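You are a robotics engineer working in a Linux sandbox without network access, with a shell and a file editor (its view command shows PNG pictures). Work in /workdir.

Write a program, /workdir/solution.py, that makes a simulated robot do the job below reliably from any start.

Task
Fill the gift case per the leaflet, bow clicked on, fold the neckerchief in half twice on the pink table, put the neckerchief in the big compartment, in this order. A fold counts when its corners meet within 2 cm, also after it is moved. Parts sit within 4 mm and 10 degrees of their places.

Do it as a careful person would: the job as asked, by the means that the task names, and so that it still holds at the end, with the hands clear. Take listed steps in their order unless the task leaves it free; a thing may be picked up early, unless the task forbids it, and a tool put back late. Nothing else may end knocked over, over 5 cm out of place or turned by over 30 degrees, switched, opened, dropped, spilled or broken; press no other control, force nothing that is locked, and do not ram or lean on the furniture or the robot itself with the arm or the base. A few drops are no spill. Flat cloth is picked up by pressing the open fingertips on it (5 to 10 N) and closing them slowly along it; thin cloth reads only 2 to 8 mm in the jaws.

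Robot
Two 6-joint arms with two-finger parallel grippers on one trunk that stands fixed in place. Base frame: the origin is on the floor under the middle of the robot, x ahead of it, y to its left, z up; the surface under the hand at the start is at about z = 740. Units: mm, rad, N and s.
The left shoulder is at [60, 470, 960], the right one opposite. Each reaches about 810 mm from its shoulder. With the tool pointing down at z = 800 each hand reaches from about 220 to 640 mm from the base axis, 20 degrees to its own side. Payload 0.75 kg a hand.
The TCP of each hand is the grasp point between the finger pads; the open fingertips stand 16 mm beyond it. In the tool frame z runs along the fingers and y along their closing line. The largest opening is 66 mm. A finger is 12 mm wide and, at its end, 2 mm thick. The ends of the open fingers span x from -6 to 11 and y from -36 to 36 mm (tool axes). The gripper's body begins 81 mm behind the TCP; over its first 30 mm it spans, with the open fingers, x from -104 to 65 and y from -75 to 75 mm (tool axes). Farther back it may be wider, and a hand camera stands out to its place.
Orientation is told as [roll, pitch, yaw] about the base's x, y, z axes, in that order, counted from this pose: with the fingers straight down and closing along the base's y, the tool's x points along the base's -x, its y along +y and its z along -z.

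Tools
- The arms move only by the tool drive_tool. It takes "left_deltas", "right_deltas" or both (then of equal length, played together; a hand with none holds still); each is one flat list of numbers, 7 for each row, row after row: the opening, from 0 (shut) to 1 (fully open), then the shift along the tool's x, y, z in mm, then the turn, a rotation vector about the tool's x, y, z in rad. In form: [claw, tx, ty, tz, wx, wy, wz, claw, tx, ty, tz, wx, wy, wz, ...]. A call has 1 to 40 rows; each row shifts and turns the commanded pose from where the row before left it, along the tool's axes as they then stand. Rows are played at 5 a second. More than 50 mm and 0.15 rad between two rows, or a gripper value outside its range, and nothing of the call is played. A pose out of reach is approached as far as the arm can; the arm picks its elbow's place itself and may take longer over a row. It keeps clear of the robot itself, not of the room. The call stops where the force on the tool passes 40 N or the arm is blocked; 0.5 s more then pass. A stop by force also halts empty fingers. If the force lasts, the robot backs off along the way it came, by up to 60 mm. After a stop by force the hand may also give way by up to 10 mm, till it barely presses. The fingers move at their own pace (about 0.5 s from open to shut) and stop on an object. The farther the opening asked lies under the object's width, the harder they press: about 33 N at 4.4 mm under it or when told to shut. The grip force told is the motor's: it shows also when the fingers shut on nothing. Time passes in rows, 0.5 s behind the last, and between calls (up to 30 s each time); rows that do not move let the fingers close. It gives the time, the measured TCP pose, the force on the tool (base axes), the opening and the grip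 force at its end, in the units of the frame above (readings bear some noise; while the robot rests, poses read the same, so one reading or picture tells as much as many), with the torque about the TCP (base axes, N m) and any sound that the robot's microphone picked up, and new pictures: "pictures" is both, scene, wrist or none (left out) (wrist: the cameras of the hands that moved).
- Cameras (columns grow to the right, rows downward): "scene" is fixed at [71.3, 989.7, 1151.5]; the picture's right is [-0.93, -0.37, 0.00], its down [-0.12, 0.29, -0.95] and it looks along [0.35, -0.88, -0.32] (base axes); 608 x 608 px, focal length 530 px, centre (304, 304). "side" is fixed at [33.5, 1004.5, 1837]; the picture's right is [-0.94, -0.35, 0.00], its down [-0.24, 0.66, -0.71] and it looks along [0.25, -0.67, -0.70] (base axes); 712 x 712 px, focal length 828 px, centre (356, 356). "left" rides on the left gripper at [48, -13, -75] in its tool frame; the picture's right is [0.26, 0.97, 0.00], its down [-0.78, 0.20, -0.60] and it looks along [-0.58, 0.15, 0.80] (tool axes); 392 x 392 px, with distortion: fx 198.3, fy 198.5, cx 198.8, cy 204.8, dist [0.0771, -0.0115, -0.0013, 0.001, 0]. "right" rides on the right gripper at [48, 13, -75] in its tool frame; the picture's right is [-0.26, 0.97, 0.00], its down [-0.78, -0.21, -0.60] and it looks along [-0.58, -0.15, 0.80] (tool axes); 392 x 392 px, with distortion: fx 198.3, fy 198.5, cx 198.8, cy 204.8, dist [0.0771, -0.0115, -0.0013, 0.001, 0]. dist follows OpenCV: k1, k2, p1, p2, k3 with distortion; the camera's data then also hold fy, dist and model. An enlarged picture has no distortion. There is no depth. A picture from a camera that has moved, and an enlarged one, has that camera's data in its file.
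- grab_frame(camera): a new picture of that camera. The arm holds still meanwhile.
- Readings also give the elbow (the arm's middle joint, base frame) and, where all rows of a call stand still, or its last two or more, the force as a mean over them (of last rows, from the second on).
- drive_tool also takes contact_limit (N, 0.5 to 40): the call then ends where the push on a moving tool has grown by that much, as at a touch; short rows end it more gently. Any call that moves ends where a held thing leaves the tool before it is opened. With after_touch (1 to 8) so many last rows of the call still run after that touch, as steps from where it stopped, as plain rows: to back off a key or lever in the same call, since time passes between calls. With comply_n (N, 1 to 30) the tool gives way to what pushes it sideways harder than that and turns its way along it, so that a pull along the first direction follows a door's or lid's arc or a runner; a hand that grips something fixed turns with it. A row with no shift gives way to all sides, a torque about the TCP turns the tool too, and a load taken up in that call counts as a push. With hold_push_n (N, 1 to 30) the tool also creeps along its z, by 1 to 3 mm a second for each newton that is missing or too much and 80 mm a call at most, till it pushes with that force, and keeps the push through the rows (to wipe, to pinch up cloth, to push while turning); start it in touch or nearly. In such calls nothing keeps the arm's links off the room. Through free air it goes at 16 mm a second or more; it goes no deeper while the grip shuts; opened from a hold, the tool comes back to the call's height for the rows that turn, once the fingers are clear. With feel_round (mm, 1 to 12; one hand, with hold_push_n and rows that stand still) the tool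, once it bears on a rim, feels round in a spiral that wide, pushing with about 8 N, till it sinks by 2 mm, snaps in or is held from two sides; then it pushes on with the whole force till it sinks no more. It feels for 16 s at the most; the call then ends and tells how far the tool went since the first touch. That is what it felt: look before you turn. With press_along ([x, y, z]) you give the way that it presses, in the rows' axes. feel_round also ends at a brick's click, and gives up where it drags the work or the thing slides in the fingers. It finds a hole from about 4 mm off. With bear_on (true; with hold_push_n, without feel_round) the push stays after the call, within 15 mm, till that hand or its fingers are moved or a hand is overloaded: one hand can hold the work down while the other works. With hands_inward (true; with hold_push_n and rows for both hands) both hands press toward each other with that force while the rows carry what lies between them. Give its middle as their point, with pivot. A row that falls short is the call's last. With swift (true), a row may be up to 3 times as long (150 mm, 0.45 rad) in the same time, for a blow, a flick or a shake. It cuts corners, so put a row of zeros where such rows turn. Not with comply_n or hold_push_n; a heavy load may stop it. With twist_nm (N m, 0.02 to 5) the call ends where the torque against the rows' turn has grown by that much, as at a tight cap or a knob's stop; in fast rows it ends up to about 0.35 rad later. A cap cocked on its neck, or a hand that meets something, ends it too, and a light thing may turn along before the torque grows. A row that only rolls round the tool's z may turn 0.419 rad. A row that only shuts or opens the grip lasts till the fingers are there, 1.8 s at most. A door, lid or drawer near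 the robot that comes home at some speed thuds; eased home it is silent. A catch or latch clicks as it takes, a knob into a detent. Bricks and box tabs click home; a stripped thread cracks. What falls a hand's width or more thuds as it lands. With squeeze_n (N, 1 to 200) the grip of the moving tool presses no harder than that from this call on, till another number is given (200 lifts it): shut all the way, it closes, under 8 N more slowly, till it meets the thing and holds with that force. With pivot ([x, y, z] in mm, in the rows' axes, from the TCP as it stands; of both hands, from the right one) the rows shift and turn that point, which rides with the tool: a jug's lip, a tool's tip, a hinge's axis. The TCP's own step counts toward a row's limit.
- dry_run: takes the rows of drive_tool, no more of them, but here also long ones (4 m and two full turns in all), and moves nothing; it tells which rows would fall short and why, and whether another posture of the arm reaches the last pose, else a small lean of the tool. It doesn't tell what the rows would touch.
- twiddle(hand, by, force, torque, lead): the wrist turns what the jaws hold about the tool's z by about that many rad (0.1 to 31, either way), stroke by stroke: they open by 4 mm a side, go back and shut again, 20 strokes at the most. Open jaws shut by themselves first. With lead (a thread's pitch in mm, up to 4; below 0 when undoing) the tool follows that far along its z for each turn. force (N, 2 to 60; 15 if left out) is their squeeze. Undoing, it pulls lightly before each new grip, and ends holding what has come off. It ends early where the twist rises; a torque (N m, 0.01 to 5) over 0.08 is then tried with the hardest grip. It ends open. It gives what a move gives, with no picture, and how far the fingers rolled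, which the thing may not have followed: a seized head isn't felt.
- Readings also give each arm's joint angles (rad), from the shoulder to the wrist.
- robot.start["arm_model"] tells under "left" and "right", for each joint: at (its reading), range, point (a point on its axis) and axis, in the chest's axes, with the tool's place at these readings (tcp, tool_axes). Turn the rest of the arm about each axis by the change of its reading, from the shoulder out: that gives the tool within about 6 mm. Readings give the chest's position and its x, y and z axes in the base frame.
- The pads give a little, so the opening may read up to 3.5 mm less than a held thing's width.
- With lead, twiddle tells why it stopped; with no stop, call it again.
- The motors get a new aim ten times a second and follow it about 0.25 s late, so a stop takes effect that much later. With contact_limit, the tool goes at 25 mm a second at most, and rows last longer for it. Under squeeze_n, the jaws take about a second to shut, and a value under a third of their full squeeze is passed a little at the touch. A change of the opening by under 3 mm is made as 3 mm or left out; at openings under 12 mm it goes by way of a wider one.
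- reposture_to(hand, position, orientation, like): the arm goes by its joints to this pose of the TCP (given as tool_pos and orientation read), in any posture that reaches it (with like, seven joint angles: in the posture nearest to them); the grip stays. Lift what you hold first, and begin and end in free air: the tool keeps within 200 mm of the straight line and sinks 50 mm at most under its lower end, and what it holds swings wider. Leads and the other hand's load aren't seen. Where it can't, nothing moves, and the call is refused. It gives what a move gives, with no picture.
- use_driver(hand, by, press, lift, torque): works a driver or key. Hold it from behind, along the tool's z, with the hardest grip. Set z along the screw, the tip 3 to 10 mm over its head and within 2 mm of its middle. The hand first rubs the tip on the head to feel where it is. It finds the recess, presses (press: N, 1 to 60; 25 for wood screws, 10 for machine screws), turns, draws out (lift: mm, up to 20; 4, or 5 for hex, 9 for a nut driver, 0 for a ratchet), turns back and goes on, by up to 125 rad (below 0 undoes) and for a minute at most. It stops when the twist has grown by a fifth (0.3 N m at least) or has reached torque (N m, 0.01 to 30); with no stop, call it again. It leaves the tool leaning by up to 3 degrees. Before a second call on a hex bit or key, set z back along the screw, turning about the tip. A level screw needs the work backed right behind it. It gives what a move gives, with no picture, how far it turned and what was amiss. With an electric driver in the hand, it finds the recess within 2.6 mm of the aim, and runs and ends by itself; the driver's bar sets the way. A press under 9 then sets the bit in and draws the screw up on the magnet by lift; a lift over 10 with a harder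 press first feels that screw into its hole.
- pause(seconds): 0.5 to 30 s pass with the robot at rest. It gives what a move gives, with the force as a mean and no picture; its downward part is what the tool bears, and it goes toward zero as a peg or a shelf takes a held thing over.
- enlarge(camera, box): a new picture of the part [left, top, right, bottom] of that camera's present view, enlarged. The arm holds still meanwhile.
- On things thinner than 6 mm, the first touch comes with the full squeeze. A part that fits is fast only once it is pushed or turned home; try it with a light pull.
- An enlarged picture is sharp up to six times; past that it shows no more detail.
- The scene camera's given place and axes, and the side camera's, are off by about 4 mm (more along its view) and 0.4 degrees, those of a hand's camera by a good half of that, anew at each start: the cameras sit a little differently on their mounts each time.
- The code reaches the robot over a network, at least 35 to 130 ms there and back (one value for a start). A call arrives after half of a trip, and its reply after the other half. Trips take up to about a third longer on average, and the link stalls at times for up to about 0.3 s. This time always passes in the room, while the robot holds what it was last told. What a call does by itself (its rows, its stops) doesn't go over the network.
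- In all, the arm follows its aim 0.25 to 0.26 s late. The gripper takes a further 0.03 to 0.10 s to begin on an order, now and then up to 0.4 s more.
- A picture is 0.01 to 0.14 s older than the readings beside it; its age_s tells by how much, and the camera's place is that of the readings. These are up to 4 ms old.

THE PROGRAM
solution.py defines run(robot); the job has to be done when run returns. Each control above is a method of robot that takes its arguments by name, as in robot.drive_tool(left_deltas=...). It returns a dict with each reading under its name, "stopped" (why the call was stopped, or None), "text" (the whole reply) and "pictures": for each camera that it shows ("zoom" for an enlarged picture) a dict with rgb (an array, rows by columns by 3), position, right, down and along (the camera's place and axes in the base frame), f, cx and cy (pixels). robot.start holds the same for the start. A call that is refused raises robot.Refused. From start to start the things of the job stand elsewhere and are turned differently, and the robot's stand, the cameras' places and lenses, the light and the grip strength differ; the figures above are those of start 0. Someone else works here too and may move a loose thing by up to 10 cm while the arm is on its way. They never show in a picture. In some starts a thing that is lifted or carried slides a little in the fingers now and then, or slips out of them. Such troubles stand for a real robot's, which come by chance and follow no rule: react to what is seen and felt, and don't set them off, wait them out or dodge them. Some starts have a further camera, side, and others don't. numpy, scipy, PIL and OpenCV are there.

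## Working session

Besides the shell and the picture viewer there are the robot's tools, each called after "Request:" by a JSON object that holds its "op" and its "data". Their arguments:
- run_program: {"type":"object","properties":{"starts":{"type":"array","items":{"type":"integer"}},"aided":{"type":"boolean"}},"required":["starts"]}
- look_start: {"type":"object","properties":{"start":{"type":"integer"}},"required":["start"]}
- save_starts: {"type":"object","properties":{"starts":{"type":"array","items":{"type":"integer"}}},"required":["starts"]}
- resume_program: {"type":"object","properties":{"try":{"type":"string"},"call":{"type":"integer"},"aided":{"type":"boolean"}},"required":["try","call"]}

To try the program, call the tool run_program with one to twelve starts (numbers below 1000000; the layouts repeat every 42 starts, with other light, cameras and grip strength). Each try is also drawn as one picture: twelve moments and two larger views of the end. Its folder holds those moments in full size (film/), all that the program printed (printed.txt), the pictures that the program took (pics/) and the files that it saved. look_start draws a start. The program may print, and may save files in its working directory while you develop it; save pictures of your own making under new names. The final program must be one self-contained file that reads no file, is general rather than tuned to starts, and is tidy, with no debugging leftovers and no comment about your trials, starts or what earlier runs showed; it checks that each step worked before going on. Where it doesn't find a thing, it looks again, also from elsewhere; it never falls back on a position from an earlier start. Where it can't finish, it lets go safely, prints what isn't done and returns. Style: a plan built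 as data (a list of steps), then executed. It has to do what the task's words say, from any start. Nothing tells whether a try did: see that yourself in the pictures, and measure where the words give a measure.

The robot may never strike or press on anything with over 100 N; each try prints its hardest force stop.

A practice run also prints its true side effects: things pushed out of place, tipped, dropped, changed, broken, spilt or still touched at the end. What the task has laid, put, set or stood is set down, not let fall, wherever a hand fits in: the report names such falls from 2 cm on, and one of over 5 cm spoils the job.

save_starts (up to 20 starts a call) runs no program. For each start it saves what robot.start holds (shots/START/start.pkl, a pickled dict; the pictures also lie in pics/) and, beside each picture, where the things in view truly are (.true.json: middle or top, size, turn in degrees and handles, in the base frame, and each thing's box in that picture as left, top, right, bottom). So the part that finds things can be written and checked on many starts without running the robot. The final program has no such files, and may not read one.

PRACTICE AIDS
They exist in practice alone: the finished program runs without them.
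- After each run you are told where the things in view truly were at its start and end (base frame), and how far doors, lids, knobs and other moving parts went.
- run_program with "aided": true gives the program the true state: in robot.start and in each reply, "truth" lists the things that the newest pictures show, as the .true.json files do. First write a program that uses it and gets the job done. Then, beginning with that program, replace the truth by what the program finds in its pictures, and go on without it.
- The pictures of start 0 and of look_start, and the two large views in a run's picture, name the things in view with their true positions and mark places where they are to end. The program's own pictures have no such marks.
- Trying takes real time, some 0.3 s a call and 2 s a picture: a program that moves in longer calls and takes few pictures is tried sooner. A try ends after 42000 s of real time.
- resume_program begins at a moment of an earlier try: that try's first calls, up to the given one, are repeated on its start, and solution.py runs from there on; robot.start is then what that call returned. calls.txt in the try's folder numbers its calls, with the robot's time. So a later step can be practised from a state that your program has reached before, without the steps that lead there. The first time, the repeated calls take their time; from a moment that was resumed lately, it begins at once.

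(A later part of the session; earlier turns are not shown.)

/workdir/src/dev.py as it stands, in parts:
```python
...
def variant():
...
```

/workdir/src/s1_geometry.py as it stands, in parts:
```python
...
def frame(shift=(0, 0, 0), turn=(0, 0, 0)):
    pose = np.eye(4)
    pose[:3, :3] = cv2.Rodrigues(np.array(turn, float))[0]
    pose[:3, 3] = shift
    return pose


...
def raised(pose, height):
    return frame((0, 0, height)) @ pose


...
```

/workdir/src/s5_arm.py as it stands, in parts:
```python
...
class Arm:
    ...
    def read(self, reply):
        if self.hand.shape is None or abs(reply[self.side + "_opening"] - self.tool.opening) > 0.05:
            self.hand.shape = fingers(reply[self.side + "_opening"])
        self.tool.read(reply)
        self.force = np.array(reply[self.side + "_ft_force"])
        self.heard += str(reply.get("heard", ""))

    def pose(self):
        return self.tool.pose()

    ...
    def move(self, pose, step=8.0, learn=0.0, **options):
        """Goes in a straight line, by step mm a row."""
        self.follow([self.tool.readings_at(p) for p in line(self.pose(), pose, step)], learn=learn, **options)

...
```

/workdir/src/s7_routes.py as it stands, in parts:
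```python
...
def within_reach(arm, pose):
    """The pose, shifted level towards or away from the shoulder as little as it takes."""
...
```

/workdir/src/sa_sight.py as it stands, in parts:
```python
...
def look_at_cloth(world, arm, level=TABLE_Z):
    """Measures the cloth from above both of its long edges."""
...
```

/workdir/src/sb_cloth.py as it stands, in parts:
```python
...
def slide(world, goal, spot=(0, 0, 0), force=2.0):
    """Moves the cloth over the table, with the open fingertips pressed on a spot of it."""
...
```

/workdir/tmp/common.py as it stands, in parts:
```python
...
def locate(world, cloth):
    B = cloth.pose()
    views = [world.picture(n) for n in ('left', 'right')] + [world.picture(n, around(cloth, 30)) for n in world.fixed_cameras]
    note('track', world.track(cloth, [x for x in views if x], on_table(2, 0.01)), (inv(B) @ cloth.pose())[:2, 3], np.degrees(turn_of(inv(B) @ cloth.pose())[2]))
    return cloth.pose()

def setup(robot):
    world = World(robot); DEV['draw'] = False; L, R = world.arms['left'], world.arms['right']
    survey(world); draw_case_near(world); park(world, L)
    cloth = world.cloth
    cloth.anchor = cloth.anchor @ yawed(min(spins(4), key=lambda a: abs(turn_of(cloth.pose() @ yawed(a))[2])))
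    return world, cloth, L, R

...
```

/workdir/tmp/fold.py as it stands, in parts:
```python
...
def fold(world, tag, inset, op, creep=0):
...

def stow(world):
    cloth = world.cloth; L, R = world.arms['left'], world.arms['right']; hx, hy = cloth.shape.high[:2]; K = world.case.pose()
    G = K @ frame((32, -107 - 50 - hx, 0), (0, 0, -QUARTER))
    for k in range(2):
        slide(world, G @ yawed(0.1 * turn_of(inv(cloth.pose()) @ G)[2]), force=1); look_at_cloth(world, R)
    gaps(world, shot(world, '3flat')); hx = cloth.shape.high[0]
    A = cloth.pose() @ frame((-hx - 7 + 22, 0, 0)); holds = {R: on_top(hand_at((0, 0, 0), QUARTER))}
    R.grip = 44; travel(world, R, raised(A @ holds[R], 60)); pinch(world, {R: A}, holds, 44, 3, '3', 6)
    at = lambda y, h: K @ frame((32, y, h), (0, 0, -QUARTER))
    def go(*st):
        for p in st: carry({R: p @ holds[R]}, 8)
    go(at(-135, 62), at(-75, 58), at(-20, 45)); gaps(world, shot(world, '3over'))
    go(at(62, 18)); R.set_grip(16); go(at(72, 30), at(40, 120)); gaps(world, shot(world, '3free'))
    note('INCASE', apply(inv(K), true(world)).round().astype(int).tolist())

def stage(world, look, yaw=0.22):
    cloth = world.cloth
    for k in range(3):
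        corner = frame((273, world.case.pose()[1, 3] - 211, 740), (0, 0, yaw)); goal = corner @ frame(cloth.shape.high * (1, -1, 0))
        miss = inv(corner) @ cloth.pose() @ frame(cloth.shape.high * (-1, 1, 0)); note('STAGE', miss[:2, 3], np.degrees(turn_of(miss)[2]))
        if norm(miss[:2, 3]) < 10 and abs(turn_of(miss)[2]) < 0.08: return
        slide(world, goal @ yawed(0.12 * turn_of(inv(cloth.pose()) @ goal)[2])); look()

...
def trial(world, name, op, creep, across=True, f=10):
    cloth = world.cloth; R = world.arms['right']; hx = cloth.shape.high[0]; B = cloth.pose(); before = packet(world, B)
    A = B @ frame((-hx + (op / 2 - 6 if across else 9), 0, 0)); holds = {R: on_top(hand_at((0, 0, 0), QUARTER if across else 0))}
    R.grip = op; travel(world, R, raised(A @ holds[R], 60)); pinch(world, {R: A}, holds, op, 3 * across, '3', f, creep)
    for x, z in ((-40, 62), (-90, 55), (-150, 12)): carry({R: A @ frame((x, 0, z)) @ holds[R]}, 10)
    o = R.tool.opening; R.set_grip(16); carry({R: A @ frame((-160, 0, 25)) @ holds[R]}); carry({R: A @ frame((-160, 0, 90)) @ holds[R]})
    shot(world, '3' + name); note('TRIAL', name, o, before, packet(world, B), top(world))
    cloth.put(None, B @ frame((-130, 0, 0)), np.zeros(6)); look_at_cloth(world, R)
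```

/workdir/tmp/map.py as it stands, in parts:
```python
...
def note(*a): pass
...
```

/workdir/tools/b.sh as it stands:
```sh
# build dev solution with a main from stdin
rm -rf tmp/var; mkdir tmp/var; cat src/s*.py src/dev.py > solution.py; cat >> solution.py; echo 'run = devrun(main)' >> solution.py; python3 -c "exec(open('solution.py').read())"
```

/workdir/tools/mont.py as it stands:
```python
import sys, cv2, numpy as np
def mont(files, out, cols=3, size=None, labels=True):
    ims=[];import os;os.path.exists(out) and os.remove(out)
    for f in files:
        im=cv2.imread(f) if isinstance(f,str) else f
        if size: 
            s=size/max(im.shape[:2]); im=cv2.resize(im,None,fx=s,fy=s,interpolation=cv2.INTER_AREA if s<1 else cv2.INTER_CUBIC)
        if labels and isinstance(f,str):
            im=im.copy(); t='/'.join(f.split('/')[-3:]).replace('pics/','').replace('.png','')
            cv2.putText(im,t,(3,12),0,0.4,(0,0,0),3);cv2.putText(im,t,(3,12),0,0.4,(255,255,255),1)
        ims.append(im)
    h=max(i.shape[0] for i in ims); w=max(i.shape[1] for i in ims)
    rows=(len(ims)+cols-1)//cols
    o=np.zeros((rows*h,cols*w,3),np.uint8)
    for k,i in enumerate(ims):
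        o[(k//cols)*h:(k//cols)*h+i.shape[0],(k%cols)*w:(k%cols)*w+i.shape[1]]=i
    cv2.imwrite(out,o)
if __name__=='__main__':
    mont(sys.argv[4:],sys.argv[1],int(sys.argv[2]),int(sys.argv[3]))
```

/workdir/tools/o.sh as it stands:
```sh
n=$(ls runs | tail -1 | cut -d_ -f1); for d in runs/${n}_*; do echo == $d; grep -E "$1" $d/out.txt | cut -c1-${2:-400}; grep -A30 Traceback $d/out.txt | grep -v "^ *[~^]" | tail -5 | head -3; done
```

Request:
{"op": "run_program", "data": {"starts": [1,3,7,15], "aided": true}}

```text
start 1: the program ran to its end; ended at 499 s after 325 calls; force stops 0; side effects: none; picture: runs/047_start1/film.png
truly, at the start (base frame, mm): long divider middle [415.0, 202.0, 765.0], turned 0.0 degrees; short divider middle [285.0, 333.0, 765.0], turned -90.0 degrees; short divider middle [285.0, 297.0, 765.0], turned -90.0 degrees; short divider middle [285.0, 261.0, 765.0], turned -90.0 degrees; greeting card middle [285.0, 369.0, 767.0], turned 0.0 degrees; soap box middle [642.0, 387.0, 779.0], turned -51.0 degrees; rose water bottle middle [327.0, 462.0, 785.0], turned -22.0 degrees; amber oil bottle middle [364.0, 338.0, 785.0], turned 147.0 degrees; incense box middle [543.0, 365.0, 779.0], turned -153.0 degrees; red bow middle [650.0, 154.0, 752.0], turned 178.0 degrees; neckerchief middle [415.0, -256.0, 740.0], its own corners [[257.0, -75.0, 740.0], [234.0, -414.0, 740.0], [573.0, -437.0, 740.0], [596.0, -98.0, 740.0]], 100% lying open; pink table top [580.0, -70.0, 740.0], turned -90.0 degrees; big compartment top [447.0, 45.0, 746.0], turned -90.0 degrees; gift case middle [415.0, 45.0, 765.0], turned -90.0 degrees
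truly, at the end (base frame, mm): long divider middle [415.0, 202.0, 765.0], turned 0.0 degrees; short divider middle [285.0, 333.0, 765.0], turned -90.0 degrees; short divider middle [285.0, 297.0, 765.0], turned -90.0 degrees; short divider middle [285.0, 261.0, 765.0], turned -90.0 degrees; greeting card middle [285.0, 369.0, 767.0], turned 0.0 degrees; soap box middle [642.0, 387.0, 779.0], turned -51.0 degrees; rose water bottle middle [327.0, 462.0, 785.0], turned -22.0 degrees; amber oil bottle middle [364.0, 338.0, 785.0], turned 147.0 degrees; incense box middle [543.0, 365.0, 779.0], turned -153.0 degrees; red bow middle [650.0, 154.0, 752.0], turned 178.0 degrees; neckerchief middle [415.0, -401.0, 744.0], its own corners [[357.0, -468.0, 742.0], [348.0, -456.0, 753.0], [341.0, -443.0, 740.0], [352.0, -466.0, 740.0]], 20% lying open; pink table top [580.0, -70.0, 740.0], turned -90.0 degrees; big compartment top [427.0, 66.0, 746.0], turned -90.0 degrees; gift case middle [396.0, 66.0, 765.0], turned -90.0 degrees; gift case leaflet middle [800.0, -11.0, 873.0], turned -89.0 degrees

start 3: the program ran to its end; ended at 298 s after 172 calls; force stops 0; side effects: wg scarf is still touched; picture: runs/047_start3/film.png
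truly, at the start (base frame, mm): long divider middle [468.0, 384.0, 759.0], turned -105.0 degrees; short divider middle [285.0, 333.0, 765.0], turned -90.0 degrees; short divider middle [285.0, 297.0, 765.0], turned -90.0 degrees; short divider middle [285.0, 261.0, 765.0], turned -90.0 degrees; greeting card middle [285.0, 369.0, 767.0], turned 0.0 degrees; soap box middle [658.0, 245.0, 779.0], turned 167.0 degrees; rose water bottle middle [659.0, 353.0, 785.0], turned -116.0 degrees; amber oil bottle middle [554.0, 239.0, 785.0], turned -101.0 degrees; incense box middle [275.0, 497.0, 779.0], turned 113.0 degrees; red bow middle [359.0, 325.0, 752.0], turned -66.0 degrees; neckerchief middle [482.0, -276.0, 740.0], its own corners [[321.0, -97.0, 740.0], [303.0, -437.0, 740.0], [643.0, -455.0, 740.0], [661.0, -115.0, 740.0]], 100% lying open; pink table top [580.0, -70.0, 740.0], turned -90.0 degrees; big compartment top [447.0, 45.0, 746.0], turned -90.0 degrees; gift case middle [415.0, 45.0, 765.0], turned -90.0 degrees
truly, at the end (base frame, mm): long divider middle [468.0, 384.0, 759.0], turned -105.0 degrees; short divider middle [285.0, 333.0, 765.0], turned -90.0 degrees; short divider middle [285.0, 297.0, 765.0], turned -90.0 degrees; short divider middle [285.0, 261.0, 765.0], turned -90.0 degrees; greeting card middle [285.0, 369.0, 767.0], turned 0.0 degrees; soap box middle [658.0, 245.0, 779.0], turned 167.0 degrees; rose water bottle middle [659.0, 353.0, 785.0], turned -116.0 degrees; amber oil bottle middle [554.0, 239.0, 785.0], turned -101.0 degrees; incense box middle [275.0, 497.0, 779.0], turned 113.0 degrees; red bow middle [359.0, 325.0, 752.0], turned -66.0 degrees; neckerchief middle [435.0, -197.0, 743.0], its own corners [[612.0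, -216.0, 752.0], [305.0, -297.0, 765.0], [301.0, -294.0, 740.0], [615.0, -222.0, 740.0]], 49% lying open; pink table top [580.0, -70.0, 740.0], turned -90.0 degrees; big compartment top [428.0, 65.0, 746.0], turned -90.0 degrees; gift case middle [397.0, 65.0, 765.0], turned -90.0 degrees

start 7: the program ran to its end; ended at 535 s after 331 calls; force stops 0; side effects: none; picture: runs/047_start7/film.png
truly, at the start (base frame, mm): long divider middle [415.0, 202.0, 765.0], turned 0.0 degrees; short divider middle [285.0, 333.0, 765.0], turned -90.0 degrees; short divider middle [285.0, 297.0, 765.0], turned -90.0 degrees; short divider middle [285.0, 261.0, 765.0], turned -90.0 degrees; greeting card middle [285.0, 369.0, 767.0], turned 0.0 degrees; soap box middle [471.0, 279.0, 779.0], turned 174.0 degrees; rose water bottle middle [379.0, 380.0, 785.0], turned -135.0 degrees; amber oil bottle middle [669.0, 220.0, 785.0], turned -114.0 degrees; incense box middle [470.0, 474.0, 779.0], turned -65.0 degrees; red bow middle [510.0, 358.0, 752.0], turned -21.0 degrees; neckerchief middle [431.0, -298.0, 740.0], its own corners [[276.0, -114.0, 740.0], [247.0, -453.0, 740.0], [586.0, -482.0, 740.0], [615.0, -143.0, 740.0]], 100% lying open; pink table top [580.0, -70.0, 740.0], turned -90.0 degrees; big compartment top [447.0, 45.0, 746.0], turned -90.0 degrees; gift case middle [415.0, 45.0, 765.0], turned -90.0 degrees
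truly, at the end (base frame, mm): long divider middle [415.0, 202.0, 765.0], turned 0.0 degrees; short divider middle [285.0, 333.0, 765.0], turned -90.0 degrees; short divider middle [285.0, 297.0, 765.0], turned -90.0 degrees; short divider middle [285.0, 261.0, 765.0], turned -90.0 degrees; greeting card middle [285.0, 369.0, 767.0], turned 0.0 degrees; soap box middle [471.0, 279.0, 779.0], turned 174.0 degrees; rose water bottle middle [379.0, 380.0, 785.0], turned -135.0 degrees; amber oil bottle middle [669.0, 220.0, 785.0], turned -114.0 degrees; incense box middle [470.0, 474.0, 779.0], turned -65.0 degrees; red bow middle [510.0, 358.0, 752.0], turned -21.0 degrees; neckerchief middle [409.0, -240.0, 745.0], its own corners [[363.0, -317.0, 742.0], [362.0, -314.0, 757.0], [351.0, -256.0, 744.0], [360.0, -304.0, 740.0]], 17% lying open; pink table top [580.0, -70.0, 740.0], turned -90.0 degrees; big compartment top [427.0, 65.0, 746.0], turned -90.0 degrees; gift case leaflet middle [771.0, -46.0, 873.0], turned -81.0 degrees; gift case middle [396.0, 65.0, 765.0], turned -90.0 degrees

start 15: the program ran to its end; ended at 575 s after 347 calls; force stops 0; side effects: none; picture: runs/047_start15/film.png
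truly, at the start (base frame, mm): long divider middle [415.0, 202.0, 765.0], turned 0.0 degrees; short divider middle [285.0, 333.0, 765.0], turned -90.0 degrees; short divider middle [285.0, 297.0, 765.0], turned -90.0 degrees; short divider middle [285.0, 261.0, 765.0], turned -90.0 degrees; greeting card middle [285.0, 369.0, 767.0], turned 0.0 degrees; soap box middle [363.0, 285.0, 779.0], turned -167.0 degrees; rose water bottle middle [553.0, 192.0, 785.0], turned -76.0 degrees; amber oil bottle middle [384.0, 429.0, 785.0], turned -11.0 degrees; incense box middle [482.0, 398.0, 779.0], turned 25.0 degrees; red bow middle [695.0, 371.0, 752.0], turned -23.0 degrees; neckerchief middle [421.0, -315.0, 740.0], its own corners [[247.0, -149.0, 740.0], [255.0, -489.0, 740.0], [595.0, -481.0, 740.0], [587.0, -141.0, 740.0]], 100% lying open; pink table top [580.0, -70.0, 740.0], turned -90.0 degrees; big compartment top [447.0, 45.0, 746.0], turned -90.0 degrees; gift case middle [415.0, 45.0, 765.0], turned -90.0 degrees
truly, at the end (base frame, mm): long divider middle [415.0, 202.0, 765.0], turned 0.0 degrees; short divider middle [285.0, 333.0, 765.0], turned -90.0 degrees; short divider middle [285.0, 297.0, 765.0], turned -90.0 degrees; short divider middle [285.0, 261.0, 765.0], turned -90.0 degrees; greeting card middle [285.0, 369.0, 767.0], turned 0.0 degrees; soap box middle [363.0, 285.0, 779.0], turned -167.0 degrees; rose water bottle middle [553.0, 192.0, 785.0], turned -76.0 degrees; amber oil bottle middle [384.0, 429.0, 785.0], turned -11.0 degrees; incense box middle [482.0, 398.0, 779.0], turned 25.0 degrees; red bow middle [695.0, 371.0, 752.0], turned -23.0 degrees; neckerchief middle [403.0, -234.0, 746.0], its own corners [[324.0, -287.0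, 744.0], [343.0, -289.0, 753.0], [395.0, -194.0, 761.0], [331.0, -287.0, 740.0]], 19% lying open; pink table top [580.0, -70.0, 740.0], turned -90.0 degrees; big compartment top [426.0, 66.0, 746.0], turned -90.0 degrees; gift case leaflet middle [812.0, -68.0, 873.0], turned -87.0 degrees; gift case middle [395.0, 66.0, 765.0], turned -90.0 degrees
```

```bash
cd /workdir && sh tools/o.sh 'PARAM|TEST|END|FLAT|TRIAL' 150
```

```text
== runs/047_start1
89 PARAM ((12, 32, 1), (15, 32, 1))
137 TEST 1 ['r', 'l'] [1.6, 2.6] [1.3, 1.8]
163 END [[-8, 336, 3], [-1, 3, 1], [-6, -3, 0], [-2, 336, 0]]
228 FLAT [331.  149.2] [[168, -73, 3], [-166, -82, 1], [-170, -79, 0], [168, -78, 0]] 11.13
255 TEST 2 ['r', 'l'] [1.8, 1.8] [1.8, 1.8]
282 END [[1, 5, 2], [-5, -4, 13], [-11, 1, 3], [2, 0, 0]]
334 TEST 3 ['r'] [1.8] [1.8]
346 TRIAL c24 1.80 [[-1, -5, 0], [-8, -9, 13], [-13, -5, 2]] [[-1, -5, 0], [-13, -8, 13], [-32, -12, 1]] 21
385 TEST 3 ['r'] [2.1] [2.1]
396 TRIAL c38 2.10 [[-1, -5, 0], [-11, -10, 13], [-30, -15, 1]] [[-2, -5, 0], [-11, -10, 12], [-27, -13, 1]] 21
435 TEST 3 ['r'] [0.0] [0.0]
446 TRIAL s22 0.00 [[-1, -5, 0], [-10, -10, 12], [-25, -15, 1]] [[-1, -5, 0], [-10, -10, 12], [-25, -15, 1]] 21
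482 TEST 3 ['r'] [0.0] [0.0]
493 TRIAL par 0.00 [[-1, -6, 0], [-10, -11, 12], [-25, -15, 1]] [[-2, -5, 0], [-12, -9, 13], [-25, -16, 0]] 23
== runs/047_start15
89 PARAM ((12, 32, 0), (15, 32, 0))
147 TEST 1 ['r', 'l'] [1.3, 1.6] [0.0, 1.3]
167 TEST 1 ['r'] [1.9] [1.6]
195 END [[-2, 329, 8], [2, 5, 4], [17, -4, 0], [-6, 335, 0]]
282 FLAT [326.4 157.7] [[163, -69, 8], [-161, -69, 4], [-169, -83, 0], [168, -66, 0]] 12.13
316 TEST 2 ['r', 'l'] [1.6, 1.6] [1.3, 1.6]
346 END [[-5, -2, 8], [-3, 13, 13], [-123, 64, 8], [-3, 2, 0]]
401 TEST 3 ['r'] [0.0] [0.0]
412 TRIAL s22 0.00 [[2, 4, 0], [5, 14, 13], [-105, 79, 9]] [[1, 4, 0], [2, 16, 13], [-111, 80, 8]] 36
455 TEST 3 ['r'] [1.6] [0.6]
467 TRIAL par 0.60 [[1, 3, 0], [3, 14, 13], [-107, 83, 6]] [[1, 5, 0], [1, 19, 13], [-110, 73, 7]] 36
506 TEST 3 ['r'] [1.6] [1.6]
517 TRIAL c24 1.60 [[0, 6, 0], [0, 18, 13], [-115, 63, 7]] [[-1, 5, 0], [1, 18, 13], [-113, 66, 8]] 35
558 TEST 3 ['r'] [2.2] [2.2]
570 TRIAL c38 2.20 [[-1, 5, 0], [1, 17, 13], [-115, 62, 8]] [[0, 7, 0], [2, 19, 13], [-94, 70, 21]] 36
== runs/047_start3
94 PARAM ((12, 24, 1), (15, 24, 1))
145 TEST 1 ['r', 'l'] [0.0, 1.3] [0.0, 1.0]
158 TEST 1 ['r'] [1.6] [1.6]
186 END [[-8, 331, 12], [1, 1, 6], [1, -6, 0], [-2, 333, 0]]
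255 FLAT [324.8 169. ] [[167, -62, 11], [-163, -63, 6], [-170, -63, 0], [169, -68, 0]] 13.07
291 TEST 2 ['r', 'l'] [1.8, 0.0] [1.8, 0.0]
  File "solution.py", line 846, in play
    raise Trouble("the arm was stopped")
<run_path>.Trouble: the arm was stopped
== runs/047_start7
86 PARAM ((12, 26, 0), (15, 26, 0))
132 TEST 1 ['r', 'l'] [1.4, 0.0] [1.3, 0.0]
149 TEST 1 ['l'] [1.8] [1.8]
176 END [[-7, 336, 4], [-5, 5, 3], [-4, 0, 0], [-5, 340, 0]]
239 FLAT [325.4 160.1] [[167, -65, 3], [-164, -70, 3], [-169, -71, 0], [169, -68, 0]] 12.66
277 TEST 2 ['r', 'l'] [1.9, 1.8] [1.8, 1.8]
305 END [[3, 10, 1], [3, 6, 17], [-52, 13, 7], [4, 10, 0]]
367 TEST 3 ['r'] [1.9] [0.0]
379 TRIAL par 0.00 [[1, 0, 0], [-1, -4, 17], [-53, 10, 8]] [[-3, 1, 0], [-2, -4, 16], [-58, 5, 10]] 32
416 TEST 3 ['r'] [1.6] [1.6]
427 TRIAL c24 1.80 [[-3, 1, 0], [-1, -4, 16], [-58, 4, 10]] [[-11, 2, 0], [-4, -2, 16], [-62, 16, 11]] 28
469 TEST 3 ['r'] [2.2] [2.2]
480 TRIAL c38 2.20 [[-10, -1, 0], [-3, -3, 17], [-62, 4, 9]] [[-13, 2, 0], [-3, 0, 17], [-61, 10, 5]] 33
519 TEST 3 ['r'] [1.4] [1.3]
530 TRIAL s22 1.30 [[-12, 0, 0], [-3, -1, 17], [-61, 3, 5]] [[-13, -3, 0], [-3, -1, 17], [-61, -10, 4]] 29
```

```bash
cd /workdir && python3 - <<'E'
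s=open('tmp/fold.py').read()
s=s.replace("def stow(world):","def stow(world, op=40):").replace("frame((-hx - 7 + 22, 0, 0))","frame((-hx - 6 + op / 2, 0, 0))").replace("R.grip = 44; travel","R.grip = op; travel").replace("holds, 44, 3, '3', 6)","holds, op, 3, '3', 10, 1)")
open('tmp/fold.py','w').write(s)
E
cat > tmp/main17.py <<'E'
def main(robot):
    v = variant(); world, cloth, L, R = setup(robot); p1, p2, op = P = [((12, 36, 1), (16, 36, 1), 38), ((12, 42, 1), (16, 42, 1), 44), ((12, 50, 1), (16, 50, 1), 52)][v % 3]; note('PARAM', P)
    def look():
        R.move(within_reach(R, raised(R.pose(), 150)), step=25); locate(world, cloth)
    stage(world, look)
    fold(world, '1', *p1)
    slide(world, frame((430, -270, 740)), (120, -15, 0)); look_at_cloth(world, R)
    stage(world, lambda: look_at_cloth(world, R))
    fold(world, '2', *p2)
    stow(world, op)
E
cat tmp/common.py tmp/fold.py tmp/main17.py | sh tools/b.sh
```

```text
(no output)
```

Request:
{"op": "run_program", "data": {"starts": [1,3,7,15,19,20], "aided": true}}

```text
start 1: the program ran to its end; ended at 380 s after 234 calls; force stops 0; side effects: none; picture: runs/048_start1/film.png
truly, at the start (base frame, mm): long divider middle [415.0, 202.0, 765.0], turned 0.0 degrees; short divider middle [285.0, 333.0, 765.0], turned -90.0 degrees; short divider middle [285.0, 297.0, 765.0], turned -90.0 degrees; short divider middle [285.0, 261.0, 765.0], turned -90.0 degrees; greeting card middle [285.0, 369.0, 767.0], turned 0.0 degrees; soap box middle [642.0, 387.0, 779.0], turned -51.0 degrees; rose water bottle middle [327.0, 462.0, 785.0], turned -22.0 degrees; amber oil bottle middle [364.0, 338.0, 785.0], turned 147.0 degrees; incense box middle [543.0, 365.0, 779.0],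 turned -153.0 degrees; red bow middle [650.0, 154.0, 752.0], turned 178.0 degrees; neckerchief middle [415.0, -256.0, 740.0], its own corners [[257.0, -75.0, 740.0], [234.0, -414.0, 740.0], [573.0, -437.0, 740.0], [596.0, -98.0, 740.0]], 100% lying open; pink table top [580.0, -70.0, 740.0], turned -90.0 degrees; big compartment top [447.0, 45.0, 746.0], turned -90.0 degrees; gift case middle [415.0, 45.0, 765.0], turned -90.0 degrees
truly, at the end (base frame, mm): long divider middle [415.0, 202.0, 765.0], turned 0.0 degrees; short divider middle [285.0, 333.0, 765.0], turned -90.0 degrees; short divider middle [285.0, 297.0, 765.0], turned -90.0 degrees; short divider middle [285.0, 261.0, 765.0], turned -90.0 degrees; greeting card middle [285.0, 369.0, 767.0], turned 0.0 degrees; soap box middle [642.0, 387.0, 779.0], turned -51.0 degrees; rose water bottle middle [327.0, 462.0, 785.0], turned -22.0 degrees; amber oil bottle middle [364.0, 338.0, 785.0], turned 147.0 degrees; incense box middle [543.0, 365.0, 779.0], turned -153.0 degrees; red bow middle [650.0, 154.0, 752.0], turned 178.0 degrees; neckerchief middle [423.0, 76.0, 750.0], its own corners [[370.0, 3.0, 752.0], [367.0, 10.0, 760.0], [362.0, 9.0, 751.0], [371.0, 4.0, 746.0]], 20% lying open; pink table top [580.0, -70.0, 740.0], turned -90.0 degrees; big compartment top [428.0, 66.0, 746.0], turned -90.0 degrees; gift case middle [397.0, 66.0, 765.0], turned -90.0 degrees; gift case leaflet middle [800.0, -11.0, 873.0], turned -89.0 degrees

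start 3: the program ran to its end; ended at 426 s after 248 calls; force stops 0; side effects: none; picture: runs/048_start3/film.png
truly, at the start (base frame, mm): long divider middle [468.0, 384.0, 759.0], turned -105.0 degrees; short divider middle [285.0, 333.0, 765.0], turned -90.0 degrees; short divider middle [285.0, 297.0, 765.0], turned -90.0 degrees; short divider middle [285.0, 261.0, 765.0], turned -90.0 degrees; greeting card middle [285.0, 369.0, 767.0], turned 0.0 degrees; soap box middle [658.0, 245.0, 779.0], turned 167.0 degrees; rose water bottle middle [659.0, 353.0, 785.0], turned -116.0 degrees; amber oil bottle middle [554.0, 239.0, 785.0], turned -101.0 degrees; incense box middle [275.0, 497.0, 779.0], turned 113.0 degrees; red bow middle [359.0, 325.0, 752.0], turned -66.0 degrees; neckerchief middle [482.0, -276.0, 740.0], its own corners [[321.0, -97.0, 740.0], [303.0, -437.0, 740.0], [643.0, -455.0, 740.0], [661.0, -115.0, 740.0]], 100% lying open; pink table top [580.0, -70.0, 740.0], turned -90.0 degrees; big compartment top [447.0, 45.0, 746.0], turned -90.0 degrees; gift case middle [415.0, 45.0, 765.0], turned -90.0 degrees
truly, at the end (base frame, mm): long divider middle [468.0, 384.0, 759.0], turned -105.0 degrees; short divider middle [285.0, 333.0, 765.0], turned -90.0 degrees; short divider middle [285.0, 297.0, 765.0], turned -90.0 degrees; short divider middle [285.0, 261.0, 765.0], turned -90.0 degrees; greeting card middle [285.0, 369.0, 767.0], turned 0.0 degrees; soap box middle [658.0, 245.0, 779.0], turned 167.0 degrees; rose water bottle middle [659.0, 353.0, 785.0], turned -116.0 degrees; amber oil bottle middle [554.0, 239.0, 785.0], turned -101.0 degrees; incense box middle [275.0, 497.0, 779.0], turned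 113.0 degrees; red bow middle [359.0, 325.0, 752.0], turned -66.0 degrees; neckerchief middle [426.0, 87.0, 751.0], its own corners [[384.0, 34.0, 747.0], [388.0, 14.0, 746.0], [377.0, 19.0, 751.0], [376.0, 28.0, 746.0]], 17% lying open; pink table top [580.0, -70.0, 740.0], turned -90.0 degrees; big compartment top [428.0, 65.0, 746.0], turned -90.0 degrees; gift case middle [397.0, 65.0, 765.0], turned -90.0 degrees; gift case leaflet middle [781.0, -74.0, 873.0], turned -79.0 degrees

start 7: the program ran to its end; ended at 382 s after 232 calls; force stops 0; side effects: none; picture: runs/048_start7/film.png
truly, at the start (base frame, mm): long divider middle [415.0, 202.0, 765.0], turned 0.0 degrees; short divider middle [285.0, 333.0, 765.0], turned -90.0 degrees; short divider middle [285.0, 297.0, 765.0], turned -90.0 degrees; short divider middle [285.0, 261.0, 765.0], turned -90.0 degrees; greeting card middle [285.0, 369.0, 767.0], turned 0.0 degrees; soap box middle [471.0, 279.0, 779.0], turned 174.0 degrees; rose water bottle middle [379.0, 380.0, 785.0], turned -135.0 degrees; amber oil bottle middle [669.0, 220.0, 785.0], turned -114.0 degrees; incense box middle [470.0, 474.0, 779.0], turned -65.0 degrees; red bow middle [510.0, 358.0, 752.0], turned -21.0 degrees; neckerchief middle [431.0, -298.0, 740.0], its own corners [[276.0, -114.0, 740.0], [247.0, -453.0, 740.0], [586.0, -482.0, 740.0], [615.0, -143.0, 740.0]], 100% lying open; pink table top [580.0, -70.0, 740.0], turned -90.0 degrees; big compartment top [447.0, 45.0, 746.0], turned -90.0 degrees; gift case middle [415.0, 45.0, 765.0], turned -90.0 degrees
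truly, at the end (base frame, mm): long divider middle [415.0, 202.0, 765.0], turned 0.0 degrees; short divider middle [285.0, 333.0, 765.0], turned -90.0 degrees; short divider middle [285.0, 297.0, 765.0], turned -90.0 degrees; short divider middle [285.0, 261.0, 765.0], turned -90.0 degrees; greeting card middle [285.0, 369.0, 767.0], turned 0.0 degrees; soap box middle [471.0, 279.0, 779.0], turned 174.0 degrees; rose water bottle middle [379.0, 380.0, 785.0], turned -135.0 degrees; amber oil bottle middle [669.0, 220.0, 785.0], turned -114.0 degrees; incense box middle [470.0, 474.0, 779.0], turned -65.0 degrees; red bow middle [510.0, 358.0, 752.0], turned -21.0 degrees; neckerchief middle [423.0, 91.0, 751.0], its own corners [[383.0, 27.0, 747.0], [378.0, 18.0, 760.0], [368.0, 21.0, 749.0], [374.0, 26.0, 746.0]], 18% lying open; pink table top [580.0, -70.0, 740.0], turned -90.0 degrees; big compartment top [428.0, 66.0, 746.0], turned -90.0 degrees; gift case middle [396.0, 66.0, 765.0], turned -90.0 degrees; gift case leaflet middle [771.0, -46.0, 873.0], turned -81.0 degrees

start 15: the program ran to its end; ended at 282 s after 167 calls; force stops 0; side effects: wg scarf is still touched; picture: runs/048_start15/film.png
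truly, at the start (base frame, mm): long divider middle [415.0, 202.0, 765.0], turned 0.0 degrees; short divider middle [285.0, 333.0, 765.0], turned -90.0 degrees; short divider middle [285.0, 297.0, 765.0], turned -90.0 degrees; short divider middle [285.0, 261.0, 765.0], turned -90.0 degrees; greeting card middle [285.0, 369.0, 767.0], turned 0.0 degrees; soap box middle [363.0, 285.0, 779.0], turned -167.0 degrees; rose water bottle middle [553.0, 192.0, 785.0], turned -76.0 degrees; amber oil bottle middle [384.0, 429.0, 785.0], turned -11.0 degrees; incense box middle [482.0, 398.0, 779.0], turned 25.0 degrees; red bow middle [695.0, 371.0, 752.0], turned -23.0 degrees; neckerchief middle [421.0, -315.0, 740.0], its own corners [[247.0, -149.0, 740.0], [255.0, -489.0, 740.0], [595.0, -481.0, 740.0], [587.0, -141.0, 740.0]], 100% lying open; pink table top [580.0, -70.0, 740.0], turned -90.0 degrees; big compartment top [447.0, 45.0, 746.0], turned -90.0 degrees; gift case middle [415.0, 45.0, 765.0], turned -90.0 degrees
truly, at the end (base frame, mm): long divider middle [415.0, 202.0, 765.0], turned 0.0 degrees; short divider middle [285.0, 333.0, 765.0], turned -90.0 degrees; short divider middle [285.0, 297.0, 765.0], turned -90.0 degrees; short divider middle [285.0, 261.0, 765.0], turned -90.0 degrees; greeting card middle [285.0, 369.0, 767.0], turned 0.0 degrees; soap box middle [363.0, 285.0, 779.0], turned -167.0 degrees; rose water bottle middle [553.0, 192.0, 785.0], turned -76.0 degrees; amber oil bottle middle [384.0, 429.0, 785.0], turned -11.0 degrees; incense box middle [482.0, 398.0, 779.0], turned 25.0 degrees; red bow middle [695.0, 371.0, 752.0], turned -23.0 degrees; neckerchief middle [372.0, -177.0, 750.0], its own corners [[417.0, -242.0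, 746.0], [410.0, -226.0, 780.0], [397.0, -225.0, 749.0], [417.0, -245.0, 740.0]], 18% lying open; big compartment top [426.0, 67.0, 746.0], turned -90.0 degrees; gift case middle [395.0, 67.0, 765.0], turned -90.0 degrees; gift case leaflet middle [812.0, -68.0, 873.0], turned -87.0 degrees

start 19: the program ran to its end; ended at 377 s after 228 calls; force stops 0; side effects: none; picture: runs/048_start19/film.png
truly, at the start (base frame, mm): long divider middle [701.0, 384.0, 759.0], turned -32.0 degrees; short divider middle [285.0, 333.0, 765.0], turned -90.0 degrees; short divider middle [285.0, 297.0, 765.0], turned -90.0 degrees; short divider middle [285.0, 261.0, 765.0], turned -90.0 degrees; greeting card middle [285.0, 369.0, 767.0], turned 0.0 degrees; soap box middle [492.0, 258.0, 779.0], turned 45.0 degrees; rose water bottle middle [439.0, 463.0, 785.0], turned -157.0 degrees; amber oil bottle middle [607.0, 260.0, 785.0], turned -116.0 degrees; incense box middle [372.0, 492.0, 779.0], turned -172.0 degrees; red bow middle [512.0, 401.0, 752.0], turned -109.0 degrees; neckerchief middle [397.0, -314.0, 740.0], its own corners [[220.0, -152.0, 740.0], [235.0, -491.0, 740.0], [574.0, -476.0, 740.0], [559.0, -137.0, 740.0]], 100% lying open; pink table top [580.0, -70.0, 740.0], turned -90.0 degrees; big compartment top [447.0, 45.0, 746.0], turned -90.0 degrees; gift case middle [415.0, 45.0, 765.0], turned -90.0 degrees
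truly, at the end (base frame, mm): long divider middle [701.0, 384.0, 759.0], turned -32.0 degrees; short divider middle [285.0, 333.0, 765.0], turned -90.0 degrees; short divider middle [285.0, 297.0, 765.0], turned -90.0 degrees; short divider middle [285.0, 261.0, 765.0], turned -90.0 degrees; greeting card middle [285.0, 369.0, 767.0], turned 0.0 degrees; soap box middle [492.0, 258.0, 779.0], turned 45.0 degrees; rose water bottle middle [439.0, 463.0, 785.0], turned -157.0 degrees; amber oil bottle middle [607.0, 260.0, 785.0], turned -116.0 degrees; incense box middle [372.0, 492.0, 779.0], turned -172.0 degrees; red bow middle [512.0, 401.0, 752.0], turned -109.0 degrees; neckerchief middle [429.0, 92.0, 753.0], its own corners [[342.0, 60.0, 755.0], [379.0, 28.0, 758.0], [414.0, 120.0, 748.0], [339.0, 60.0, 746.0]], 18% lying open; pink table top [580.0, -70.0, 740.0], turned -90.0 degrees; big compartment top [427.0, 64.0, 746.0], turned -90.0 degrees; gift case middle [396.0, 64.0, 765.0], turned -90.0 degrees; gift case leaflet middle [787.0, 34.0, 873.0], turned -82.0 degrees

start 20: the program ran to its end; ended at 292 s after 182 calls; force stops 0; side effects: wg case is still touched; wg scarf is still touched; picture: runs/048_start20/film.png
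truly, at the start (base frame, mm): long divider middle [415.0, 202.0, 765.0], turned 0.0 degrees; short divider middle [285.0, 333.0, 765.0], turned -90.0 degrees; short divider middle [285.0, 297.0, 765.0], turned -90.0 degrees; short divider middle [285.0, 261.0, 765.0], turned -90.0 degrees; greeting card middle [285.0, 369.0, 767.0], turned 0.0 degrees; soap box middle [561.0, 194.0, 779.0], turned -171.0 degrees; rose water bottle middle [462.0, 304.0, 785.0], turned 156.0 degrees; amber oil bottle middle [530.0, 323.0, 785.0], turned -127.0 degrees; incense box middle [375.0, 356.0, 779.0], turned 113.0 degrees; red bow middle [551.0, 477.0, 752.0], turned 33.0 degrees; neckerchief middle [440.0, -288.0, 740.0], its own corners [[225.0, -181.0, 740.0], [333.0, -503.0, 740.0], [655.0, -395.0, 740.0], [547.0, -73.0, 740.0]], 100% lying open; pink table top [580.0, -70.0, 740.0], turned -90.0 degrees; big compartment top [447.0, 45.0, 746.0], turned -90.0 degrees; gift case middle [415.0, 45.0, 765.0], turned -90.0 degrees; gift case leaflet middle [766.0, 148.0, 873.0], turned -79.0 degrees
truly, at the end (base frame, mm): long divider middle [415.0, 202.0, 765.0], turned 0.0 degrees; short divider middle [285.0, 333.0, 765.0], turned -90.0 degrees; short divider middle [285.0, 297.0, 765.0], turned -90.0 degrees; short divider middle [285.0, 261.0, 765.0], turned -90.0 degrees; greeting card middle [285.0, 369.0, 767.0], turned 0.0 degrees; soap box middle [561.0, 194.0, 779.0], turned -171.0 degrees; rose water bottle middle [462.0, 304.0, 785.0], turned 156.0 degrees; amber oil bottle middle [530.0, 323.0, 785.0], turned -127.0 degrees; incense box middle [375.0, 356.0, 779.0], turned 113.0 degrees; red bow middle [551.0, 477.0, 752.0], turned 33.0 degrees;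 neckerchief middle [369.0, -185.0, 750.0], its own corners [[414.0, -256.0, 749.0], [409.0, -240.0, 774.0], [378.0, -215.0, 746.0], [408.0, -260.0, 740.0]], 19% lying open; pink table top [580.0, -70.0, 740.0], turned -90.0 degrees; big compartment top [427.0, 66.0, 746.0], turned -90.0 degrees; gift case middle [396.0, 66.0, 765.0], turned -90.0 degrees; gift case leaflet middle [766.0, 148.0, 873.0], turned -79.0 degrees
```

```bash
cd /workdir && sh tools/o.sh 'PARAM|TEST|END|2held|2land|INCASE|GAPS..[0-9]{1,2},' 150
```

```text
== runs/048_start1
87 PARAM ((12, 36, 1), (16, 36, 1), 38)
135 TEST 1 ['r', 'l'] [1.6, 1.6] [1.6, 1.6]
160 END [[-4, 333, 10], [-1, 0, 1], [-1, -5, 0], [1, 335, 0]]
252 TEST 2 ['r', 'l'] [1.8, 1.8] [1.8, 1.8]
252 REL 2held [[-10, -20, 4], [-3, -17, 3]] [] tips 21 19
271 REL 2land [] [[9, -11, 1], [-10, -19, 4], [-3, -17, 2], [7, -17, -9]] tips 16 30
278 GAPS [13, 11, 10, 5, 18, 13] 21
278 END [[2, 5, 7], [0, -3, 18], [-2, -3, 13], [-2, -1, 0]]
345 GAPS [12, 9, 9, 5, 18, 13] 20
363 TEST 3 ['r'] [2.1] [2.1]
370 GAPS [18, 14, 8, 13, 26, 21] 84
380 GAPS [11, 10, 6, 10, 15, 11] 31
380 INCASE [[-26, -66, 12], [-29, -59, 20], [-34, -60, 11], [-25, -65, 6]]
== runs/048_start15
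88 PARAM ((12, 50, 1), (16, 50, 1), 52)
138 TEST 1 ['r', 'l'] [1.6, 1.6] [1.6, 1.6]
166 END [[-11, 332, 8], [-13, 12, 18], [-1, -4, 0], [-2, 337, 0]]
262 TEST 2 ['r', 'l'] [2.6, 1.9] [2.6, 1.9]
262 REL 2held [[-3, 2, 14], [-8, -10, -10]] [] tips 13 18
  File "solution.py", line 1655, in lean_into_reach
    raise Trouble("out of reach")
<run_path>.Trouble: out of reach
== runs/048_start19
85 PARAM ((12, 50, 1), (16, 50, 1), 52)
132 TEST 1 ['r', 'l'] [1.7, 1.9] [1.7, 1.7]
158 END [[-11, 332, 3], [10, 11, 1], [4, -1, 0], [1, 338, 0]]
253 TEST 2 ['r', 'l'] [2.1, 1.9] [2.1, 1.9]
253 REL 2held [[-3, -17, 4], [-19, -8, -15]] [] tips 21 21
274 REL 2land [] [[-42, -28, -3], [-10, -13, 5], [-46, -32, -9]] tips 18 30
281 GAPS [51, 109, 9, 115, 57, 112] 51
281 END [[-29, -32, 7], [10, 2, 10], [-90, 59, 2], [-31, -37, 0]]
341 GAPS [51, 100, 9, 107, 58, 103] 37
360 TEST 3 ['r'] [2.3] [2.3]
367 GAPS [44, 91, 6, 78, 48, 94] 77
377 GAPS [49, 93, 9, 98, 52, 96] 45
377 INCASE [[-52, -5, 15], [-16, -37, 18], [20, 55, 8], [-55, -5, 6]]
== runs/048_start20
88 PARAM ((12, 36, 1), (16, 36, 1), 38)
136 TEST 1 ['r', 'l'] [1.5, 0.0] [1.5, 0.0]
149 TEST 1 ['l'] [1.8] [1.8]
175 END [[-9, 335, 13], [-13, 8, 9], [-1, -1, 0], [1, 338, 0]]
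272 TEST 2 ['r', 'l'] [1.8, 1.5] [1.8, 1.5]
272 REL 2held [[-3, -3, 10], [-3, -11, -11]] [] tips 16 16
  File "solution.py", line 1655, in lean_into_reach
    raise Trouble("out of reach")
<run_path>.Trouble: out of reach
== runs/048_start3
93 PARAM ((12, 42, 1), (16, 42, 1), 44)
145 TEST 1 ['r', 'l'] [1.6, 0.0] [1.8, 0.0]
158 TEST 1 ['l'] [1.6] [1.6]
186 END [[-13, 330, 15], [-26, 11, 13], [7, 1, 0], [-2, 340, 0]]
288 TEST 2 ['r', 'l'] [2.1, 2.1] [2.1, 2.1]
288 REL 2held [[-2, -7, 14], [-2, -18, 0]] [] tips 14 16
309 REL 2land [] [[4, -7, -9], [-3, -7, 14], [-6, -17, 0], [8, -19, -10]] tips 20 30
317 GAPS [22, 16, 12, 23, 23, 10] 31
317 END [[-5, 11, 1], [16, 19, 0], [5, 0, 10], [2, 0, 0]]
387 GAPS [22, 16, 11, 24, 23, 10] 28
407 TEST 3 ['r'] [2.1] [2.1]
415 GAPS [29, 26, 9, 18, 33, 26] 83
425 GAPS [20, 17, 10, 13, 18, 10] 37
425 INCASE [[-12, -33, 7], [-8, -53, 6], [-19, -48, 11], [-20, -39, 6]]
== runs/048_start7
85 PARAM ((12, 42, 1), (16, 42, 1), 44)
133 TEST 1 ['r', 'l'] [1.6, 1.6] [1.6, 1.8]
159 END [[-9, 341, 11], [7, 12, 1], [3, 2, 0], [0, 342, 0]]
252 TEST 2 ['r', 'l'] [1.9, 1.8] [1.8, 1.8]
252 REL 2held [[-4, -18, 2], [-2, -21, 1]] [] tips 22 19
272 REL 2land [] [[5, 0, -6], [-4, -17, 2], [-3, -19, 2], [3, -13, -9]] tips 11 30
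279 GAPS [16, 17, 12, 10, 12, 5] 22
279 END [[-4, 16, 1], [-4, 4, 12], [-6, -1, 3], [-6, 4, 0]]
347 GAPS [16, 17, 12, 8, 11, 6] 21
364 TEST 3 ['r'] [2.2] [2.1]
372 GAPS [16, 18, 10, 18, 19, 11] 79
382 GAPS [16, 16, 9, 15, 16, 8] 51
382 INCASE [[-13, -41, 7], [-18, -50, 20], [-28, -47, 9], [-22, -42, 6]]
```

```bash
cd /workdir && for s in 15 19 20; do echo == $s; grep -E "FLAT|CORNER|SEEN|REL 1|SEE 2up|STOP" runs/048_start$s/out.txt | cut -c1-130; done; python3 tools/mont.py tmp/m.png 6 250 runs/048_start*/c*_1free.jpg runs/048_start*/w*_2r.jpg runs/048_start*/c*_2up.jpg runs/048_start*/c*_2free.jpg
```

```text
== 15
111 CORNER right [1.3 0.5] [[-1, 0, 0]]
118 CORNER left [ 0.5 -0.9] [[0, 0, 0]]
138 REL 1held [[-3, -2, 9]] [[-1, 7, -3]] tips 30 19
146 SEEN [-19.7 167.7] [ -17.8 -167.4] [[0, 0, 0]] [[0, -5, 0]]
152 SEEN [ -1.1 170.5] [   2.6 -166.3] [[-1, -2, 0]] [[-1, -5, 0]]
159 REL 1land [[-1, 7, -3], [9, 8, -7]] [[-2, -3, 9], [9, -16, -6]] tips 20 30
233 FLAT [331.2 131.1] [[164, -63, 8], [-157, -59, 18], [-171, -72, 0], [169, -72, 0]] 13.16
236 CORNER right [-0.7 -3. ] [[10, 10, 18], [-5, -3, 0]]
244 CORNER left [-4.8 -1. ] []
270 SEE 2up [[417, -243, 6], [304, -223, 222], [307, -216, 168], [418, -245, 0]] 0.21 227.00 [1.9, 2.6] {}
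270 SEEN [13.  33.3] [-40.8 -89.7] [] [[-11, -3, 6], [-11, -5, 0]]
276 SEEN [ 7.  54.3] [ -9.  -69.2] [] [[-1, 2, 5], [0, -1, 0]]
== 19
107 CORNER right [1.4 1.8] [[-1, -2, 0]]
114 CORNER left [-0.   0.9] [[0, -1, 0]]
132 REL 1held [[-2, 0, 12]] [[-1, 6, -2]] tips 30 15
139 SEEN [-19.5 168.2] [ -18.  -166.6] [[1, 1, 0]] [[1, -5, 0]]
144 SEEN [ -1.9 168.8] [  -0.2 -167.4] [[0, -1, 0]] [[0, -5, 0]]
150 REL 1land [[-1, 4, -2], [13, 10, -7]] [[-1, 0, 14], [14, -13, -6]] tips 18 30
220 FLAT [323.2 155.5] [[168, -50, 2], [-152, -78, 1], [-164, -73, 0], [172, -64, 0]] 11.75
228 CORNER right [-1.   5.3] [[10, -6, 1], [-1, 0, 0]]
236 CORNER left [-6.6 -6. ] []
260 SEE 2up [[392, -242, 2], [304, -254, 212], [317, -179, 126], [391, -246, 0]] 0.21 224.00 [1.9, 2.1] {}
260 SEEN [12.5 36.8] [-37.7 -54.1] [] [[-35, -24, 1], [-37, -28, 0]]
267 SEEN [-2.5 21.8] [-11.1 -74.1] [] [[-34, -34, 6], [-35, -39, 0]]
== 20
110 CORNER right [-0.3  0.7] [[0, -1, 0]]
117 CORNER left [0.3 2.9] [[0, -3, 0]]
136 REL 1held [[-2, -8, 3]] [[0, 3, -14]] tips 30 16
138 CORNER left [13.  -2.6] [[-3, -6, 3]]
149 REL 1held [[0, 6, 2]] tips 16
156 SEEN [-30.2 183.7] [  -5.2 -142.6] [[-2, 8, 0]] [[1, -5, 0]]
162 SEEN [  6.6 176.7] [  -5.8 -161.2] [[0, -4, 0]] [[-2, -6, 0]]
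168 REL 1land [[-1, 6, 2], [13, 8, -8]] [[-2, -9, 3], [9, -14, -7]] tips 4 30
242 FLAT [323.7 134.5] [[161, -66, 12], [-166, -53, 9], [-173, -65, 0], [165, -74, 0]] 11.43
245 CORNER right [-6.3  2.8] [[3, 11, 9], [-5, 0, 0]]
252 CORNER left [-8.8  5.4] []
280 SEE 2up [[417, -249, 11], [294, -232, 218], [295, -217, 158], [411, -257, 0]] 0.22 224.00 [1.5, 1.8] {}
280 SEEN [15.9 24.2] [-31.7 -93.6] [] [[-14, -3, 11], [-22, -10, 0]]
286 SEEN [ 6.5 46.4] [ -8.4 -73.1] [] [[-4, 0, 13], [-9, -7, 0]]
```

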